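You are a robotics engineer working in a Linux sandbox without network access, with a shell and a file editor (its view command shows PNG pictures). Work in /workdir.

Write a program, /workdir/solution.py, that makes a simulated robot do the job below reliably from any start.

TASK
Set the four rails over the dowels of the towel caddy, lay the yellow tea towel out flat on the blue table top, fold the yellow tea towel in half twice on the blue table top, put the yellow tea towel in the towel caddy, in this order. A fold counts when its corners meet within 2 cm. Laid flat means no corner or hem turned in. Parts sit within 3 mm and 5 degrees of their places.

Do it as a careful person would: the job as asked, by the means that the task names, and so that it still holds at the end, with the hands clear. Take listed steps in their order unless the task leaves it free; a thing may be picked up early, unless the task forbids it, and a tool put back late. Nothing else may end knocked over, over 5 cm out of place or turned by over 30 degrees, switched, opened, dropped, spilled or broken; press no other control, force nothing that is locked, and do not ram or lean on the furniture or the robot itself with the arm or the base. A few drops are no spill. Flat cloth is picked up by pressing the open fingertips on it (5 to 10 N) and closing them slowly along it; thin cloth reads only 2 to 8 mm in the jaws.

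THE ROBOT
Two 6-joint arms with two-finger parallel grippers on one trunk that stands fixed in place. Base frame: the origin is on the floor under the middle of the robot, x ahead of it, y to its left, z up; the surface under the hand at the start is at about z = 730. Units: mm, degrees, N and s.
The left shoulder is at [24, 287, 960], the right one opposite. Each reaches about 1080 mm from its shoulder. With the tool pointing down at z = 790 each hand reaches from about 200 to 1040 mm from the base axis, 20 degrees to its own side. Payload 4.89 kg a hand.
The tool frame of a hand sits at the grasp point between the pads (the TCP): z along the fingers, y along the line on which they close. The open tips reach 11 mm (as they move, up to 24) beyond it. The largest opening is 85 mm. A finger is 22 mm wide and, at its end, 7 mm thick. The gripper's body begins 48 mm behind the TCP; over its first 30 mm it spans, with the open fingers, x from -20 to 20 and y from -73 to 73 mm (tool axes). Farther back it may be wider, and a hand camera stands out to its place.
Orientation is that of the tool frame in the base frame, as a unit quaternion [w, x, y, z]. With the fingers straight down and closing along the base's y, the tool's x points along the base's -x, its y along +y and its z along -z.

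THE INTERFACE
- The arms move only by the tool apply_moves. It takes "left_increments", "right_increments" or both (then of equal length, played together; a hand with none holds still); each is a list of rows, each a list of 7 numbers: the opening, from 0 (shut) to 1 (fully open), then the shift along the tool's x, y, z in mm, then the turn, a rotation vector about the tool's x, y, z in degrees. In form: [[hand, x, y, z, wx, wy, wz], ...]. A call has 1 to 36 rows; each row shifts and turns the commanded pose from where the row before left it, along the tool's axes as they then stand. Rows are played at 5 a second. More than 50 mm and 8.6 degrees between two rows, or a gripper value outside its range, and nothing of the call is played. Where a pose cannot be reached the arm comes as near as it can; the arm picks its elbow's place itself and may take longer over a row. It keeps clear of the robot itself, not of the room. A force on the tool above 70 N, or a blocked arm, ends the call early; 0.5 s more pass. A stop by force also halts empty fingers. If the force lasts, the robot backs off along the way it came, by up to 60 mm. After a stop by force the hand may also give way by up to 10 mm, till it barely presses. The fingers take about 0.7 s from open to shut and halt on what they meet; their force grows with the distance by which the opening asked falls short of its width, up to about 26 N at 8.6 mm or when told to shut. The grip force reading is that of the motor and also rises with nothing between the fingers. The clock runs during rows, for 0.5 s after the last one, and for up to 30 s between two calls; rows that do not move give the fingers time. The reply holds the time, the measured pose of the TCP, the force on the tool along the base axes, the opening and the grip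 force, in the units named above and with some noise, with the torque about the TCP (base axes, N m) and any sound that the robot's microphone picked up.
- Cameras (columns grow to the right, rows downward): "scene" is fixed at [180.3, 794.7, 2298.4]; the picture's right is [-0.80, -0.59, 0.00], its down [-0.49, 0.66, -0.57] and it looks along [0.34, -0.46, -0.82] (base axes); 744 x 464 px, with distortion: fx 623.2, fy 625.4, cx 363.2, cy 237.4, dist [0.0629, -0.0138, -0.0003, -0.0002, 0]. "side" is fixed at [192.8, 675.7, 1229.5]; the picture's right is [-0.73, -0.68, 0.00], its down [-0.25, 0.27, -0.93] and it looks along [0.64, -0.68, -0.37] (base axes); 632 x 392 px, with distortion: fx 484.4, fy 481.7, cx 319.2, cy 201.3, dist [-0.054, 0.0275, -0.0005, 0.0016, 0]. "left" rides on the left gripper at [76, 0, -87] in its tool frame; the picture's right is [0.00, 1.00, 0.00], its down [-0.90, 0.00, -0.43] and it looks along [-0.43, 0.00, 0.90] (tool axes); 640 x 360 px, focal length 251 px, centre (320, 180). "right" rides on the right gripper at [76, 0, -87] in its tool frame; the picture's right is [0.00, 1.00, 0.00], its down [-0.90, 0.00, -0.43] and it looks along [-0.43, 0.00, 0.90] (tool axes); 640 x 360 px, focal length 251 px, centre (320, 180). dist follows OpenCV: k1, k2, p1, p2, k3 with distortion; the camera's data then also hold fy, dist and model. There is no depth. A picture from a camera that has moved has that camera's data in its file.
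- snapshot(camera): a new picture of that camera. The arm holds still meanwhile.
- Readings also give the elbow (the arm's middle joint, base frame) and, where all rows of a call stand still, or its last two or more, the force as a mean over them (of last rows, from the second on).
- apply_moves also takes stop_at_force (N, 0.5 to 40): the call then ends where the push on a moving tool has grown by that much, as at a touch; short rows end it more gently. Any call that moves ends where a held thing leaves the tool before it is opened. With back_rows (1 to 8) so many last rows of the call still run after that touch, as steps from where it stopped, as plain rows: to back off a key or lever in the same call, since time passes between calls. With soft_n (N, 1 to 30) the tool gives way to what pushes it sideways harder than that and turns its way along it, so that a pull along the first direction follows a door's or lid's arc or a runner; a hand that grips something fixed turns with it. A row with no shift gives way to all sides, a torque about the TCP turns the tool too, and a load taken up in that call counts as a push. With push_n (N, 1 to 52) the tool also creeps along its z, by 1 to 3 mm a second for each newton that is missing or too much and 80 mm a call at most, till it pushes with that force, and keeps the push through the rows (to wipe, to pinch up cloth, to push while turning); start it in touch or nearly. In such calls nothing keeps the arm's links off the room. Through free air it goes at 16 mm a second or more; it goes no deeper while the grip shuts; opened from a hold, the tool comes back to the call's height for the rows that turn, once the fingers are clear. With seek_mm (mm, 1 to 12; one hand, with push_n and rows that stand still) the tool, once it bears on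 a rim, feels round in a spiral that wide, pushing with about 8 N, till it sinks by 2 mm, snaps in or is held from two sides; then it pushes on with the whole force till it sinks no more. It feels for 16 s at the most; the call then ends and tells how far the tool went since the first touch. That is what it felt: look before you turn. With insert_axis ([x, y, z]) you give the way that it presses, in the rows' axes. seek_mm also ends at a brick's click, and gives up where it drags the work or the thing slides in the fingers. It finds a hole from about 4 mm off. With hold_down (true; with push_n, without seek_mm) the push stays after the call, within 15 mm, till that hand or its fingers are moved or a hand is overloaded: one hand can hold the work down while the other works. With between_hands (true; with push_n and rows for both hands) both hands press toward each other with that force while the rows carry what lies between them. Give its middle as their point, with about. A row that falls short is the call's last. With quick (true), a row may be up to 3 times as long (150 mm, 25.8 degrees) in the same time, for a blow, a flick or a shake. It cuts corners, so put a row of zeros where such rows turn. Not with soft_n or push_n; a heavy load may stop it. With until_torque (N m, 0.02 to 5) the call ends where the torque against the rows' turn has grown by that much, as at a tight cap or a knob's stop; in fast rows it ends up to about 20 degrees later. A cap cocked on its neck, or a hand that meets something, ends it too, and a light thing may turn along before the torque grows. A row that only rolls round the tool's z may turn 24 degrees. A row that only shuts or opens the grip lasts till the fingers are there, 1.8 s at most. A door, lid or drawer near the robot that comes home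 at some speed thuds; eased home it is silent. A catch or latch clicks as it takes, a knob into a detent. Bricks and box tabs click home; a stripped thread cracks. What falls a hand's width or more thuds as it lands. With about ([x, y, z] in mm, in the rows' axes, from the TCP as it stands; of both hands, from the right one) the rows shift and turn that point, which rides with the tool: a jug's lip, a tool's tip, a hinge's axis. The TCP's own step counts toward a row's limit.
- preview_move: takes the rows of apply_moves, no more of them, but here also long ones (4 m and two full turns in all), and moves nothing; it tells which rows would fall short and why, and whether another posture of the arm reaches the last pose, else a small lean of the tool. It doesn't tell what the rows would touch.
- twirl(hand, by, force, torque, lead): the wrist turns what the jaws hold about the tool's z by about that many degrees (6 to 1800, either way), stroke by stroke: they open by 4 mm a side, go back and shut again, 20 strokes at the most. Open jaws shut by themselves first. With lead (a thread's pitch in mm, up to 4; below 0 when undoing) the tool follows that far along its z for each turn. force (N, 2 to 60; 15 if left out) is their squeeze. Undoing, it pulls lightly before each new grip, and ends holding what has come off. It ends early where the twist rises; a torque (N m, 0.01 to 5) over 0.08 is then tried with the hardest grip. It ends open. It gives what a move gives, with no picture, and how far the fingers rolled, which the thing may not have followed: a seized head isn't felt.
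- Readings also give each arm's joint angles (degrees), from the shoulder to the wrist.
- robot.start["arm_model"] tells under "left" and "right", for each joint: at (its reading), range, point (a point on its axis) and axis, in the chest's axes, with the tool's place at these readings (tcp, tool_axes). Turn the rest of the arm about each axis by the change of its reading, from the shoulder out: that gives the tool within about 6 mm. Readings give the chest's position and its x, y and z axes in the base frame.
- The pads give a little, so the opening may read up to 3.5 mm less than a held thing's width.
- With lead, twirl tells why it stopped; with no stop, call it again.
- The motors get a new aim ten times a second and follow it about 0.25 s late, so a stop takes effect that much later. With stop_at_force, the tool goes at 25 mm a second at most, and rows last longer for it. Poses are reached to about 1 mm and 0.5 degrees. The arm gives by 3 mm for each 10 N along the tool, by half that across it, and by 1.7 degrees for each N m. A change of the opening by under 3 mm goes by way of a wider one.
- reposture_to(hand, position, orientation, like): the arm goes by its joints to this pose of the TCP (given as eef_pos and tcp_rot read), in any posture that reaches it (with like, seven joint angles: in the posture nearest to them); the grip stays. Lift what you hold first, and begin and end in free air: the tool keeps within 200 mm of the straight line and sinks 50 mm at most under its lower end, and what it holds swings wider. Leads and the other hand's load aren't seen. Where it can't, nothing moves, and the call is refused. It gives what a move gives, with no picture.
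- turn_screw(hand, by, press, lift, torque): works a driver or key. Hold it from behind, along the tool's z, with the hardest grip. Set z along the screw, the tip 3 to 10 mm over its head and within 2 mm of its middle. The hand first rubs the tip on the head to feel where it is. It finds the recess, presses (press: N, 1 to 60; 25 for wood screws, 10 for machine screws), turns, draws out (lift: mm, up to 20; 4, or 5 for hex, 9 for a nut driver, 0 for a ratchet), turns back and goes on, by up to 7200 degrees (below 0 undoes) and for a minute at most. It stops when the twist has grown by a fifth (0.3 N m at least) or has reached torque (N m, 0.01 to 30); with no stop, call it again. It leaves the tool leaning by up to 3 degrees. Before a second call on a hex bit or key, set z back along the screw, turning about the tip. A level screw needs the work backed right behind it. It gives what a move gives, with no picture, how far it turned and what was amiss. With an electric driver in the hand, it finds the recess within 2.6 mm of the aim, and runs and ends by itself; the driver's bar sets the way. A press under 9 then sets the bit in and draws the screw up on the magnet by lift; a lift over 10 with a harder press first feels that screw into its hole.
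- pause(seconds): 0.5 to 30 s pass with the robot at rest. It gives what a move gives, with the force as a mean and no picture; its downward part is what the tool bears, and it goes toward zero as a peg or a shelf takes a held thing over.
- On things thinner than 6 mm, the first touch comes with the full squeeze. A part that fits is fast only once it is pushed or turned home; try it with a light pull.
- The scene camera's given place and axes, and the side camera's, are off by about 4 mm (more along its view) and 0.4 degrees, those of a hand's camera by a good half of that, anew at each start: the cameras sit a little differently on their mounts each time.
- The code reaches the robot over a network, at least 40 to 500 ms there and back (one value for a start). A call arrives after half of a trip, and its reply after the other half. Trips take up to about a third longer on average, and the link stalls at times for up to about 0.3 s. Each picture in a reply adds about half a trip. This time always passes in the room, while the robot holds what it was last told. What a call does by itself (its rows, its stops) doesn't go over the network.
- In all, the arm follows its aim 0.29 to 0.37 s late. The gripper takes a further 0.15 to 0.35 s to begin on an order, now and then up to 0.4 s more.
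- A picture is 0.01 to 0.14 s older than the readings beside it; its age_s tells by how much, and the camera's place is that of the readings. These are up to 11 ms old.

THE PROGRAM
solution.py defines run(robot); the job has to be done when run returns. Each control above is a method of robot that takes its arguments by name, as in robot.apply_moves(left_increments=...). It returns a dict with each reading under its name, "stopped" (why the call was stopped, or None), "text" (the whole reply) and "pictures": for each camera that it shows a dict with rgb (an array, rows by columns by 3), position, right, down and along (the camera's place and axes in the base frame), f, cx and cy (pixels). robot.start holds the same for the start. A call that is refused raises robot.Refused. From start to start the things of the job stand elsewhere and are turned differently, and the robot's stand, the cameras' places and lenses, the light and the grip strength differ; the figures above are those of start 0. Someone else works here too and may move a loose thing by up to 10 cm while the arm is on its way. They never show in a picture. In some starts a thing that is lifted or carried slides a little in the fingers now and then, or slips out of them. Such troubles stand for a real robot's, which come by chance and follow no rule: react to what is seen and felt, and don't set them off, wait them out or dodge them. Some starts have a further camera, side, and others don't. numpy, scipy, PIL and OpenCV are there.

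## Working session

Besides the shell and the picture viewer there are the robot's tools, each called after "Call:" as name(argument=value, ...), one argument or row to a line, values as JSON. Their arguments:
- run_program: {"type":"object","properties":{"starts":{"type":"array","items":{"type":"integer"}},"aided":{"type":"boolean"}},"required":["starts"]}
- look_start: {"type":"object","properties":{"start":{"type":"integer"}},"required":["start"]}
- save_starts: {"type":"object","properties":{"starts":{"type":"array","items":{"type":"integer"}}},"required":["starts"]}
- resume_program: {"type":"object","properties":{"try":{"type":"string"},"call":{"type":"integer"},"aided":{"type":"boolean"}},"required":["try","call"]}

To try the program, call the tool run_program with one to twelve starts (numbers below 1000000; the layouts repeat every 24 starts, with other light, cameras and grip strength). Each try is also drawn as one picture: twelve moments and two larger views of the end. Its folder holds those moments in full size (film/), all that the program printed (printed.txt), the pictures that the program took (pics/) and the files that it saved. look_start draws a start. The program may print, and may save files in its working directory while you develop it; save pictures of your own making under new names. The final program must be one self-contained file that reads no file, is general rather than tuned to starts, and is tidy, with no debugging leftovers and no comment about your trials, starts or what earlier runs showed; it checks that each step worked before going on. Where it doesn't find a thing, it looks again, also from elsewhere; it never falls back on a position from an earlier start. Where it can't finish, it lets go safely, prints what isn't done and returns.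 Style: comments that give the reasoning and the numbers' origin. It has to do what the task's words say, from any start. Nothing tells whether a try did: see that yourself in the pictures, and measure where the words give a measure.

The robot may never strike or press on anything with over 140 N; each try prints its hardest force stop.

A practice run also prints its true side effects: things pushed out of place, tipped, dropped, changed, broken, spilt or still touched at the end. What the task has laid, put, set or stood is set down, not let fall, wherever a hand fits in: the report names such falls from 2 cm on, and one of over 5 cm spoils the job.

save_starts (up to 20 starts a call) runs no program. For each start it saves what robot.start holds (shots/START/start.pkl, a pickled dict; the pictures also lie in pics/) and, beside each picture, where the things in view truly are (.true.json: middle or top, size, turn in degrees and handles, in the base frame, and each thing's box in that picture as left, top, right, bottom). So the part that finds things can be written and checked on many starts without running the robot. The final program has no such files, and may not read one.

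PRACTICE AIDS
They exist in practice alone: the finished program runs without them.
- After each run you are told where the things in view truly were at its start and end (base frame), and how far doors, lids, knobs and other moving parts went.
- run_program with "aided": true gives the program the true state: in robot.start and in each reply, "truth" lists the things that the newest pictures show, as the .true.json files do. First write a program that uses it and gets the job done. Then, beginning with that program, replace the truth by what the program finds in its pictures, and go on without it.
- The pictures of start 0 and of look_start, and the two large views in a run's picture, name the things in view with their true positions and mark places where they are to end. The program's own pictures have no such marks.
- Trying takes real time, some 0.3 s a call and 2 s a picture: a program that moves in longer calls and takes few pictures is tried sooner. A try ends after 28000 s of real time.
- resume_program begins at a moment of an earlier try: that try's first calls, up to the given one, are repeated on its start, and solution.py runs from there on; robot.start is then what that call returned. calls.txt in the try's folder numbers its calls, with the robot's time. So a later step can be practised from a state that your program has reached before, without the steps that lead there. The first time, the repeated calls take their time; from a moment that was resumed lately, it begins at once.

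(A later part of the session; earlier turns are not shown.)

```bash
cd /workdir; cat dev/p3_rails.py; ls runs | tail -30
```

```text
# ---------------------------------------------------------------- looking around

def slot(caddy, side):
    """A rail's place on a side of the board (0 far, 1 left, 2 near, 3 right)."""
    middle = caddy[:2] + direction(caddy[2] + 90 * side) * (BOARD[side % 2] - RAIL_THICK) / 2
    return Rail(middle, caddy[2] + (0 if side % 2 else 90), BOARD_TOP + RAIL_HEIGHT)


class Station:
    """The arms together with what has been learnt about their cameras and about the caddy."""

    def __init__(self, robot):
        self.robot = robot
        self.arms = Arms(robot)
        self.mount = {h: np.zeros(6) for h in HANDS}
        self.table_colour = {h: None for h in HANDS}
        self.caddy = None              # x, y, yaw of the board
        self.railed = set()            # the sides that have their rail

    def view(self, hand):
        reply = self.robot.snapshot(camera=hand)
        self.arms.now.update(reply)
        view = View(reply["pictures"][hand], self.mount[hand], self.table_colour[hand], self.arms.width(hand))
        self.table_colour[hand] = view.table_colour
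        return view

    def look(self, hand, xy, height, yaw=0.0):
        """A view from `height` over the table, with xy in the middle of the part that the fingers leave free."""
        # The camera sits 76 behind and 87 above the TCP; that middle is 0.2 heights ahead of it.
        p = at(xy + direction(yaw) * (76 - 0.2 * height), TABLE + height - 87)
        self.arms.go(hand, p, self.arms.lean(hand, p, facing(yaw)), FULL_OPENING, rest=1)
        return self.view(hand)

    def park(self, hand):
        self.arms.rise(hand, TABLE + 200)
        self.arms.go(hand, [560, 430 if hand == "left" else -430, TABLE + 330], DOWN)

    def caddy_in(self, view, hand):
        """The caddy's pose in this view, or None. Set rails hide the edges, so their holes stand in."""
        guess, contrast = spot_patch(view, view.warm(), BOARD, BOARD_TOP)
        NOTE("spot", guess, round(contrast, 2))
        if contrast < 0.4:
            return None
        bare = copy.copy(view)
        bare.clear = view.clear.copy()
        if self.railed:
            rails = find_rails(view, BOARD_TOP + RAIL_HEIGHT, guess[:2] - 220, guess[:2] + 220)
            found = [(side, r) for side in self.railed for r in rails
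                     if np.linalg.norm(r.middle - slot(guess, side).middle) < 45
                     and abs(wrap(r.yaw - slot(guess, side).yaw, 180)) < 6]
            if len(found) < min(len(self.railed), 2):
                return None
            guess[2] += np.median([wrap(r.yaw - slot(guess, side).yaw, 180) for side, r in found])
            guess[:2] += np.median([r.middle - slot(guess, side).middle for side, r in found], axis=0)
            for side in self.railed:
                bare.hide_rail(*slot(guess, side))
        pose, _, support, share = fit_board([bare], guess, self.mount[hand], searches=(4, 3) if self.railed else (14, 5, 3))
        NOTE("fit", guess.round(1), pose.round(2), support, round(share, 2))
        if len(self.railed) == 4:
            return guess
        both_ways = self.railed or min(support[::2].sum(), support[1::2].sum()) >= 20
        return pose if both_ways and support.sum() >= 30 and share > 0.55 else None

    def find_caddy(self, hand="right"):
        """Check that the caddy is where it was; if it is not, search the table for it."""
        known = [] if self.caddy is None else [(self.caddy[:2], 500), (self.caddy[:2] + [40, -30], 430)]
        for xy, height in known + [((790, -150), 520), ((790, 50), 580), ((830, -350), 580)]:
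            view = self.look(hand, np.array(xy), height)
            pose = self.caddy_in(view, hand)
            if pose is not None:
                # One picture is less exact than the calibration, so only a clear shift counts.
                if self.caddy is None or np.abs((pose - self.caddy) * [1, 1, 2.5]).max() > 1.5:
                    self.caddy = pose
                return view
        raise Trouble("the towel caddy is not to be seen")

    def calibrate(self, hand, looks):
        """Correct a camera's mount: the bare board must come out the same from every side and height."""
        views = [self.look(hand, self.caddy[:2] + offset, height, yaw) for offset, height, yaw in looks]
        pose, mount, support, share = fit_board(views, self.caddy, self.mount[hand], free_mount=True)
        NOTE("CAL", hand, pose.round(2), mount.round(2), support, round(share, 2))
        if support.min() < 50 or share < 0.85:
            raise Trouble("the caddy's outline does not agree between the views")
        self.caddy, self.mount[hand] = pose, mount


# ---------------------------------------------------------------- the rails

RAIL_OPENING = 28.0                    # leaves 6 mm a side and still fits between rails 16 mm apart
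RAIL_CLEAR = BOARD_TOP + 2 * RAIL_HEIGHT + 8       # a carried rail's top, to pass 8 mm over the set ones
TRIES=8


class Rails:
    """Sets the four rails with the right hand, which has both the rails and the caddy in reach."""

    def __init__(self, station):
        self.station, self.arms = station, station.arms
        self.shifts = itertools.cycle((0, -35, 35))        # a fallen rail is tried at another spot each time

    def run(self):
        station = self.station
        for _ in range(TRIES):
            side = next(s for s in (0, 2, 1, 3) if s not in station.railed)
            try:
                rail = self.next_rail()
                if rail is not None:
                    self.set_rail(rail, side)
            except Trouble as trouble:
                print("rails:", str(trouble)[:90], N[0])
                self.free_hands()
            if len(station.railed) == 4:
                return
        raise Trouble("only %d of the four rails are set" % len(station.railed))

    def on_board(self, xy, margin=0.0):
        caddy = self.station.caddy
        return (np.abs((xy - caddy[:2]) @ rotation2(caddy[2])) < BOARD / 2 + margin).all()

    def loose_rails(self, view):
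        """The rails that stand on the table or on the board, other than those that are set."""
        caddy = self.station.caddy
        rails = [r for r in find_rails(view, TABLE + RAIL_HEIGHT, (560, -820), (1040, caddy[1] + 300))
                 if r.middle[0] < 960 and not self.on_board(r.middle, 12)]
        for r in find_rails(view, BOARD_TOP + RAIL_HEIGHT, caddy[:2] - 200, caddy[:2] + 200):
            if self.on_board(r.middle) and all(np.linalg.norm(r.middle - slot(caddy, s).middle) > 15 for s in self.station.railed):
                rails.append(r)
        return rails

    def next_rail(self):
        """A standing rail, measured from close above. A fallen one is stood up first, giving None."""
        station = self.station
        wanted = 4 - len(station.railed)
        views, standing = [], []
        for offset in (None, (-30, -280), (90, -380), (-60, -420), (50, -30)):
            views.append(station.find_caddy() if offset is None else station.look("right", station.caddy[:2] + offset, 420))
            standing += [r for r in self.loose_rails(views[-1]) if all(np.linalg.norm(r.middle - s.middle) > 15 for s in standing)]
            if len(standing) >= wanted:
                break
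        else:
            fallen = self.fallen_rail(views, standing + [slot(station.caddy, s) for s in station.railed])
            if fallen is not None:
                return self.stand_up(fallen)
        NOTE("standing", len(standing), "views", len(views))
        # Nearest first, so that no rail is carried over another.
        for rough in sorted(standing, key=lambda r: abs(r.middle[1] - station.caddy[1])):
            for rail in self.loose_rails(station.look("right", rough.middle, 310, rough.yaw)):
                if np.linalg.norm(rail.middle - rough.middle) < 15:
                    return rail
        raise Trouble("no loose rail is to be seen")

    def tilt_for(self, *rails):
        """The least tipping of the hand along the rail that brings all these places within reach."""
        return next((t for t in range(0, 30, 5)
                     if all(self.arms.stretch("right", at(r.middle, r.top), facing(r.yaw, t)) <= 800 for r in rails)), 30)

    def pick(self, rail, tilt):
        """Grip a standing rail by its middle; returns the height of the TCP over the rail's top."""
        arms, R = self.arms, facing(rail.yaw, tilt)
        along = direction(rail.yaw)
        arms.follow({"right": [(at(rail.middle, rail.top + 70), R, RAIL_OPENING), (at(rail.middle, rail.top + 32),)]})
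        arms.trim("right", at(rail.middle, rail.top + 32), R, within=1.0)
        if held_hole(self.station.view("right"), rail.middle - along * HOLE_PITCH / 2, along, rail.top) is None:
            raise Trouble("the rail is no longer where it was seen")
        # The pads then cover two thirds of the rail's height; a tipped hand stays higher for its camera's sake.
        if arms.go("right", at(rail.middle, rail.top - 4 + tilt / 4), step=8, stop_at_force=6):
            raise Trouble("the fingers met something beside the rail")
        arms.go("right", opening=0)
        if abs(arms.width("right") - RAIL_THICK) > 3:
            raise Trouble("the fingers did not close on a rail")
        return arms.pose("right")[0][2] - rail.top

    def in_hand(self, over):
        """Where the held rail's middle and top are, from the TCP; it may have slid since it was gripped."""
        view = self.station.view("right")
        if self.arms.width("right") < RAIL_THICK / 2:
            raise Slipped("the rail has left the fingers")
        p, R = self.arms.pose("right")
        along = unit(-R[:2, 0])
        top = held_top(view, p[:2], along, p[2] - over)
        NOTE("slide", round(top - (p[2] - over), 1))
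        top = top if abs(top - (p[2] - over)) > 2 else p[2] - over
        hole = held_hole(view, p[:2] - along * HOLE_PITCH / 2, along, top)
        if hole is None:
            raise Trouble("the rail has slid too far in the fingers")
        return along * ((hole - p[:2]) @ along + HOLE_PITCH / 2), p[2] - top

    def set_rail(self, rail, side):
        arms, caddy = self.arms, self.station.caddy
        place = slot(caddy, side)
        tilt = self.tilt_for(rail, place)
        over = self.pick(rail, tilt)
        R = facing(place.yaw, tilt)
        # The rail turns over the middle of the board and comes to its dowels low and from inside,
        # away from the leaflet and from the table's edge.
        inside = place.middle + 45 * unit(caddy[:2] - place.middle)
        way = [rail.middle, caddy[:2], inside] if side % 2 == 0 else [rail.middle, inside]
        arms.follow({"right": [(at(xy, RAIL_CLEAR + over), R if k else None) for k, xy in enumerate(way)]}, step=24)
        for seek in (4, 7):
            offset, over = self.in_hand(over)
            xy, seat = place.middle - offset, place.top + over
            hover = seat + DOWEL_LENGTH + 6
            arms.follow({"right": [(at(inside, hover),), (at(xy, hover),)]}, step=16)
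            arms.trim("right", at(xy, hover), R)
            arms.go("right", at(xy, seat - 3), step=4, stop_at_force=4)
            NOTE("side", side, "tilt", tilt, "off", offset.round(1), "contact", (arms.pose("right")[0] - at(xy, seat)).round(1))
            if arms.pose("right")[0][2] > seat + 4:
                arms.press("right", 15, seek_mm=seek)
                NOTE("  seek", (arms.pose("right")[0] - at(xy, seat)).round(1))
            if abs(arms.pose("right")[0][2] - seat) < 6:
                break
            arms.follow({"right": [(at(arms.aim["right"][0], hover),), (at(inside, hover), R)]}, step=12)
        else:
            raise Trouble("the rail did not find its dowels")
        arms.press("right", 20, rows=5)
        place = place._replace(middle=arms.pose("right")[0][:2] + offset)      # a seek may drag the caddy along
        arms.go("right", arms.aim["right"][0] + 3 * UP, opening=RAIL_OPENING)
        arms.rise("right", place.top + 70)
        self.check_seat(place)
        self.station.railed.add(side)

    def check_seat(self, place):
        inward = unit(self.station.caddy[:2] - place.middle)
        for shift, height in ((25, 330), (80, 400)):
            view = self.station.look("right", place.middle + shift * inward, height, place.yaw)
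            for r in find_rails(view, place.top, place.middle - 130, place.middle + 130):
                NOTE("  seat", (r.middle - place.middle).round(1), round(wrap(r.yaw - place.yaw, 180), 1))
                if np.linalg.norm(r.middle - place.middle) < 5 and abs(wrap(r.yaw - place.yaw, 180)) < 3:
                    return
        raise Trouble("the rail is not seen in its place")

    def put_on_board(self, hand, xy, opening):
        """Put a held rail down on the board, which is flat, free and far from the table's edges."""
        arms, caddy = self.arms, self.station.caddy
        tilt = np.degrees(np.arcsin(-arms.aim[hand][1][2, 0]))
        arms.rise(hand, RAIL_CLEAR + 5, step=24)
        arms.go(hand, at(xy, RAIL_CLEAR + 5), facing(caddy[2], tilt), step=24)
        arms.go(hand, at(xy, BOARD_TOP + 10), step=6, stop_at_force=4)
        arms.go(hand, arms.aim[hand][0] + UP, opening=opening)
        arms.rise(hand, RAIL_CLEAR + 40)

    def free_hands(self):
        """After trouble: set down what is still held, and get clear."""
        arms = self.arms
        for hand in HANDS:
            with contextlib.suppress(Trouble):
                if arms.opening[hand] == 0 and arms.width(hand) > RAIL_THICK / 2:
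                    spot = self.station.caddy[:2] + [-10, 45 if hand == "left" else 0]
                    self.put_on_board(hand, spot, arms.width(hand) + 12)
            arms.get_clear(hand, RAIL_CLEAR + 60)
        self.station.park("left")

    def fallen_rail(self, views, upright):
        """(x, y, yaw) of the brown bar that is none of the upright rails, or None."""
        def bar(view, low, high, cell):
            for rail in upright:
                view.hide_rail(*rail)
            return spot_patch(view, view.brown(), (RAIL_LENGTH, RAIL_HEIGHT), TABLE + RAIL_THICK + 6, low, high, cell)

        bars = [bar(view, (600, -760), (950, self.station.caddy[1] + 200), 4.0) for view in views]
        NOTE("bars", *[np.r_[b[0], round(b[1], 2)] for b in bars])
        for rough, _ in sorted(bars, key=lambda b: -b[1])[:3]:
            view = self.station.look("right", rough[:2], 380, rough[2])
            pose, contrast = bar(view, rough[:2] - 30, rough[:2] + 30, 2.0)
            NOTE("fallen", rough, pose, round(contrast, 2))
            if contrast > 0.25:
                return pose
        return None

    def pick_lying(self, pose, shift, tilt=0):
        """Grip a fallen rail across its width, `shift` from its middle."""
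        arms = self.arms
        grip, R = pose[:2] + shift * direction(pose[2]), facing(pose[2], tilt)
        arms.follow({"right": [(at(grip, TABLE + 130), R, 60), (at(grip, TABLE + 85),)]})
        arms.go("right", at(grip, TABLE + 10), step=6, stop_at_force=4)
        arms.go("right", arms.aim["right"][0] + 5 * UP)
        arms.go("right", opening=0)
        NOTE("lying", arms.pose("right")[0], arms.width("right"))
        if not RAIL_THICK - 3 < arms.width("right") < RAIL_HEIGHT + 6:
            arms.go("right", opening=60)
            raise Trouble("the fallen rail was not caught")

    def stand_up(self, pose):
        """Bring a fallen rail to the middle of the board, where it lies flat, and roll it upright there."""
        arms, caddy = self.arms, self.station.caddy
        if np.abs((pose - caddy) * [1, 1, 2]).max() > 45:
            if pose[1] > -400 and pose[2] < -45:
                pose = pose + [0, 0, 180]          # across the table, the hand can only tip away from its shoulder
            self.pick_lying(pose, next(self.shifts), self.tilt_for(Rail(pose[:2], pose[2], TABLE + 30)))
            return self.put_on_board("right", caddy[:2], arms.width("right") + 14)
        self.pick_lying(pose, 45)
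        if arms.width("right") < RAIL_HEIGHT - 5:
            return self.put_on_board("right", caddy[:2] + [45, 0], RAIL_OPENING)
        # Each hand gives half of the quarter roll by leaning toward the other. The rail's middle lies
        # 17 mm beyond the giving TCP; the taking hand grips 4 mm below the face that is to be the top.
        middle = at(caddy[:2] + [-15, 45], RAIL_CLEAR)
        ahead = np.array([1.0, 0.0, 0.0])
        giving, taking = turn(ahead, 45) @ DOWN, turn(ahead, -45) @ DOWN
        give = middle + 45 * ahead - 17 * giving[:, 2]
        take = middle - 40 * ahead - 16 * taking[:, 2]
        arms.follow({"left": [(take - 200 * taking[:, 2], taking, 40)]})
        arms.rise("right", RAIL_CLEAR, step=24)
        arms.follow({"right": [(give, giving)]}, step=24)
        arms.go("left", take - 45 * taking[:, 2])
        arms.go("left", take, step=8, stop_at_force=6)
        arms.go("left", opening=0)
        NOTE("handover", arms.width("left"), arms.force("left"), arms.pose("left")[0] - take, arms.pose("right")[0] - give)
        if abs(arms.width("left") - RAIL_THICK) > 4:
            arms.follow({"left": [(None, None, 40), (take - 200 * taking[:, 2],)]})
            raise Trouble("the left hand missed the rail")
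        arms.go("right", opening=60)
        arms.go("right", give - 200 * giving[:, 2])
        self.put_on_board("left", middle[:2] - 40 * ahead[:2], RAIL_OPENING)
        self.station.park("left")
025_start6
025_start7
026_start11
026_start2
026_start4
027_start0
027_start1
027_start11
027_start14
027_start2
027_start4
028_start0
028_start1
028_start11
028_start14
028_start2
028_start3
029_start4
030_start4
031_start4
032_start4
033_start4
034_start4
035_start4
036_start4
037_start4
038_start4
039_start4
040_start4
041_start4
```

View /workdir/start0/pics/000_scene.png

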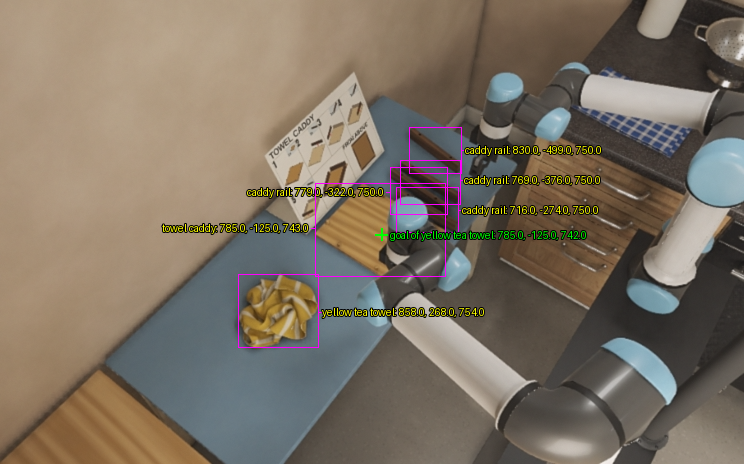

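```bash
cd /workdir; for d in runs/027_* runs/028_*; do echo "== $d"; grep -v -E "spot|fit " $d/notes.log | cut -c1-150 | grep -v "TRUE hang" | tail -22; done | head -230
```

```text
== runs/027_start0
[14] pinch left [783. 277.] 80 3.1
[22] tip [741. 110. 846.] miss 18.7 length 321
[26] tip [772. 118. 810.] miss 2.7 length 357
[30] took right 1.9
[41] tip [701. 117. 825.] miss 1.6 length 497
[45] took left 1.7
[47] stretch 600 564.0 [-0.1 -2.4  0.3] [0.3 2.4 0. ]
[48] TRUE diagonal [[773,316,844],[761,-58,1065],[740,146,895],[756,521,1071]] 0.19 1121.0 [306, 435, 266, 415]
[54] flap [584.  92.] 131 -116
[54] TRUE flaps [[535,56,418],[621,-44,816],[598,116,623],[515,-88,317]] 0.11 865.0 [177, 419, 252, 377]
== runs/027_start1
[14] pinch left [725. 381.] -64 2.8
[22] tip [755. 217. 827.] miss 6.1 length 343
[26] tip [777. 226. 813.] miss 4.0 length 357
[30] took right 2.0
[41] tip [702. 293. 874.] miss 36.6 length 419
[45] tip [737. 298. 840.] miss 4.0 length 453
[49] took left 1.9
[51] stretch 600 551.0 [ 0.3 -3.1 -0.1] [0.2 2.5 0.4]
[52] TRUE diagonal [[798,428,851],[762,47,1060],[718,251,909],[747,610,1049]] 0.28 1122.0 [274, 436, 258, 386]
[58] flap [707. 447.] 380 -136
[58] TRUE flaps [[706,454,731],[621,59,813],[635,238,731],[591,441,498]] 0.32 862.0 [260, 412, 197, 312]
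== runs/027_start11
[14] pinch left [735. 167.] 40 4.2
[22] tip [772. 135. 796.] miss 0.1 length 463
[27] took right 1.4
[35] tip [646.  60. 844.] miss 1.0 length 516
[39] took left 1.3
[41] stretch 600 574.0 [ 0.4 -3.  -0.2] [0.8 2.4 0.4]
[42] TRUE diagonal [[758,212,870],[786,-143,1065],[780,76,847],[731,435,1080]] 0.18 1116.0 [308, 406, 309, 431]
[48] flap [791. 190.] 361 -171
[48] TRUE flaps [[790,189,733],[646,-141,819],[847,48,731],[661,364,731]] 0.49 853.0 [217, 370, 290, 367]
== runs/027_start14
[14] pinch left [765. 306.] -85 4.5
[22] tip [753. 170. 826.] miss 15.5 length 308
[26] tip [768. 171. 806.] miss 4.3 length 328
[30] took right 1.9
[41] tip [682. 218. 846.] miss 2.7 length 481
[45] took left 2.1
[47] stretch 600 541.0 [ 0.3 -1.1 -0.1] [ 0.7  1.7 -0.2]
[48] TRUE diagonal [[796,386,835],[767,14,1060],[715,198,908],[754,560,1074]] 0.24 1121.0 [299, 436, 244, 400]
[54] flap [582. 167.] 147 -104
[54] TRUE flaps [[633,149,431],[628,24,813],[589,147,668],[511,3,318]] 0.09 865.0 [221, 402, 194, 386]
== runs/027_start2
[14] pinch left [715. 330.] -20 4.6
[22] tip [768. 318. 804.] miss 1.1 length 389
[26] took right 2.2
[40] tip [673. 247. 852.] miss 0.3 length 468
[44] took left 1.8
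[46] stretch 600 514.0 [ 0.3 -1.8 -0.3] [ 0.   2.2 -0.5]
[47] TRUE diagonal [[764,83,1047],[721,445,890],[745,603,1075],[712,266,1037]] 0.16 1136.0 [191, 397, 244, 341]
[53] flap [759. 420.] 350 -159
[53] TRUE flaps [[625,95,796],[760,420,731],[629,556,731],[565,189,703]] 0.34 877.0 [145, 358, 189, 374]
== runs/027_start4
[16] pinch left [738. 275.] -66 6.9
[27] tip [825. 231. 756.] miss 10.2 length 359
[31] tip [757. 147. 806.] miss 1.1 length 310
[35] took right 2.1
[46] tip [757. 204. 826.] miss 2.7 length 485
[50] took left 2.0
[52] stretch 600 562.0 [ 1.  -2.4  0.2] [-0.2  2.5 -0.4]
[53] TRUE diagonal [[777,325,831],[760,-52,1069],[738,154,898],[756,520,1059]] 0.23 1113.0 [301, 446, 269, 400]
[59] flap [856. 308.] 411 -169
[59] TRUE flaps [[860,306,731],[622,-38,819],[758,120,731],[580,481,699]] 0.54 861.0 [332, 427, 226, 404]
[63] pinch left [835. 304.] -79 2.0
[66] stretch 500 458.0 [-0.5 -2.6 -0.3] [-0.8  1.9  0.1]
[67] TRUE hem [[820,551,1126],[801,81,1139],[769,39,886],[797,520,816]] 0.11 1181.0 [312, 471, 258, 487]
[77] TRUE laid [[575,558,647],[574,94,554],[752,23,731],[848,506,731]] 0.66 737.0 [290, 473, 261, 492]
[89] TRUE smoothed [[570,513,651],[571,98,604],[800,24,731],[856,512,731]] 0.74 748.0 [297, 418, 272, 491]
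[99] TRUE smoothed [[590,535,731],[601,42,731],[957,53,731],[945,546,731]] 1.0 736.0 [355, 493, 356, 493]
== runs/028_start0
[14] pinch left [783. 276.] 81 9.5
[25] tip [732. 106. 841.] miss 9.1 length 386
[29] tip [732. 101. 837.] miss 4.3 length 389
[33] took right 2.1
[50] tip [732. 180. 802.] miss 15.3 length 414
[57] tip [736. 180. 815.] miss 1.3 length 431
[61] took left 1.8
[72] tip [768.  96. 802.] miss 0.5 length 458
[77] took right 0.0
[85] tip [761.  92. 847.] miss 2.4 length 451
[89] took right 2.0
[91] stretch 600 556.0 [-0.2 -2.3 -0.4] [-0.2  2.4 -0.7]
[91] TRUE diagonal [[790,345,833],[769,-29,1069],[725,181,905],[768,534,1045]] 0.2 1122.0 [285, 443, 270, 382]
[97] flap [926. 341.] 387 -169
[97] TRUE flaps [[936,334,731],[687,38,858],[779,183,731],[659,556,733]] 0.6 896.0 [355, 407, 214, 392]
[101] pinch left [904. 337.] -79 1.3
== runs/028_start1
[14] pinch left [725. 385.] -68 3.2
[22] tip [810. 274. 802.] miss 0.5 length 378
[27] took right 0.0
[32] tip [799. 287. 806.] miss 1.3 length 377
[36] took right 1.6
[47] tip [750. 288. 819.] miss 3.8 length 471
[51] took left 1.7
[53] stretch 600 541.0 [ 0.5 -1.3 -0.6] [-0.6  2.   0.7]
[53] TRUE diagonal [[699,484,924],[761,60,1069],[794,221,870],[807,634,1072]] 0.23 1120.0 [237, 452, 258, 460]
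[59] flap [785. 486.] 354 -162
[59] TRUE flaps [[787,492,731],[677,128,858],[861,179,732],[701,634,732]] 0.5 901.0 [166, 401, 229, 482]
[63] pinch left [764. 479.] -72 0.4
== runs/028_start11
[14] pinch left [736. 169.] 39 2.8
[22] tip [778. 128. 800.] miss 0.1 length 454
[27] took right 0.0
[32] tip [787. 161. 780.] miss 5.3 length 480
[37] took right 1.3
[45] tip [671.  57. 850.] miss 6.1 length 510
[49] tip [657.  55. 855.] miss 0.0 length 505
[53] took left 1.8
[55] stretch 600 590.0 [ 0.3 -1.9  1.3] [-0.1  2.6  0.5]
[55] TRUE diagonal [[654,261,945],[767,-149,1098],[798,62,854],[781,448,1057]] 0.29 1122.0 [252, 452, 324, 436]
[61] flap [727. 371.] 450 -148
[61] TRUE flaps [[663,278,731],[688,-82,892],[885,5,736],[680,426,731]] 0.5 904.0 [149, 395, 266, 468]
== runs/028_start14
[14] pinch left [765. 305.] -85 4.4
[22] tip [807. 192. 805.] miss 1.3 length 335
[26] took right 1.8
[37] tip [1154.  115.  609.] miss 5.5 length 693
[41] tip [808. 225. 778.] miss 11.1 length 523
[45] tip [770. 225. 806.] miss 1.9 length 495
[49] took left 1.9
[51] stretch 600 551.0 [-1.6 -2.1  0.5] [0.2 2.4 0. ]
[51] TRUE diagonal [[773,392,835],[768,20,1074],[720,212,909],[764,575,1063]] 0.22 1121.0 [292, 442, 258, 397]
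[57] flap [920. 382.] 374 -171
[57] TRUE flaps [[922,382,734],[686,88,866],[784,177,733],[692,554,731]] 0.55 904.0 [287, 399, 188, 388]
[61] pinch left [898. 378.] -81 0.3
== runs/028_start2
[14] pinch left [715. 330.] -21 4.3
[22] tip [752. 324. 773.] miss 2.0 length 402
[27] took right 1.5
[41] tip [721. 301. 849.] miss 3.3 length 457
[45] took left 1.5
[47] stretch 600 528.0 [ 0.1 -2.5 -0.5] [-0.1  3.2  0.4]
[47] TRUE diagonal [[746,71,1063],[737,459,908],[766,615,1060],[762,225,896]] 0.15 1133.0 [228, 418, 220, 423]
[53] flap [820. 453.] 328 -164
[53] TRUE flaps [[665,138,851],[822,451,731],[698,624,731],[837,187,731]] 0.4 911.0 [215, 370, 213, 459]
[57] pinch left [799. 448.] -74 2.3
[60] stretch 500 409.0 [-0.5 -2.   0.3] [-0.7  1.5 -0.3]
[60] TRUE hem [[785,191,1131],[813,614,1142],[754,664,894],[826,409,1022]] 0.15 1191.0 [247, 424, 260, 294]
[69] far [695. 185.] [773. 659.] 480.0
[69] TRUE pass1 [[669,202,731],[704,608,746],[747,681,731],[694,406,731]] 0.28 765.0 [206, 408, 86, 280]
[73] pinch right [689. 206.] 261 2.8
[77] pinch left [760. 641.] 261 1.5
[80] stretch 500 500.0 [ 0.1 -0.8 -0.2] [-0.4  0.7 -0.9]
[80] TRUE hem2 [[844,163,1103],[797,519,905],[844,685,1060],[889,406,1067]] 0.19 1157.0 [250, 410, 232, 283]
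== runs/028_start3
[14] pinch left [699. 330.] -28 2.1
[22] tip [771. 354. 800.] miss 6.7 length 446
[26] tip [748. 320. 824.] miss 0.1 length 422
[30] took right 1.7
[41] tip [683. 194. 815.] miss 5.1 length 464
[45] took left 2.0
[47] stretch 600 538.0 [ 1.7 -2.8 -0.2] [-0.6  2.3  0. ]
[47] TRUE diagonal [[769,59,1039],[751,411,870],[749,622,1054],[767,307,843]] 0.1 1119.0 [316, 391, 280, 380]
[53] flap [863. 406.] 315 -178
[53] TRUE flaps [[688,131,828],[865,401,731],[680,642,732],[893,289,735]] 0.42 903.0 [275, 337, 304, 412]
```

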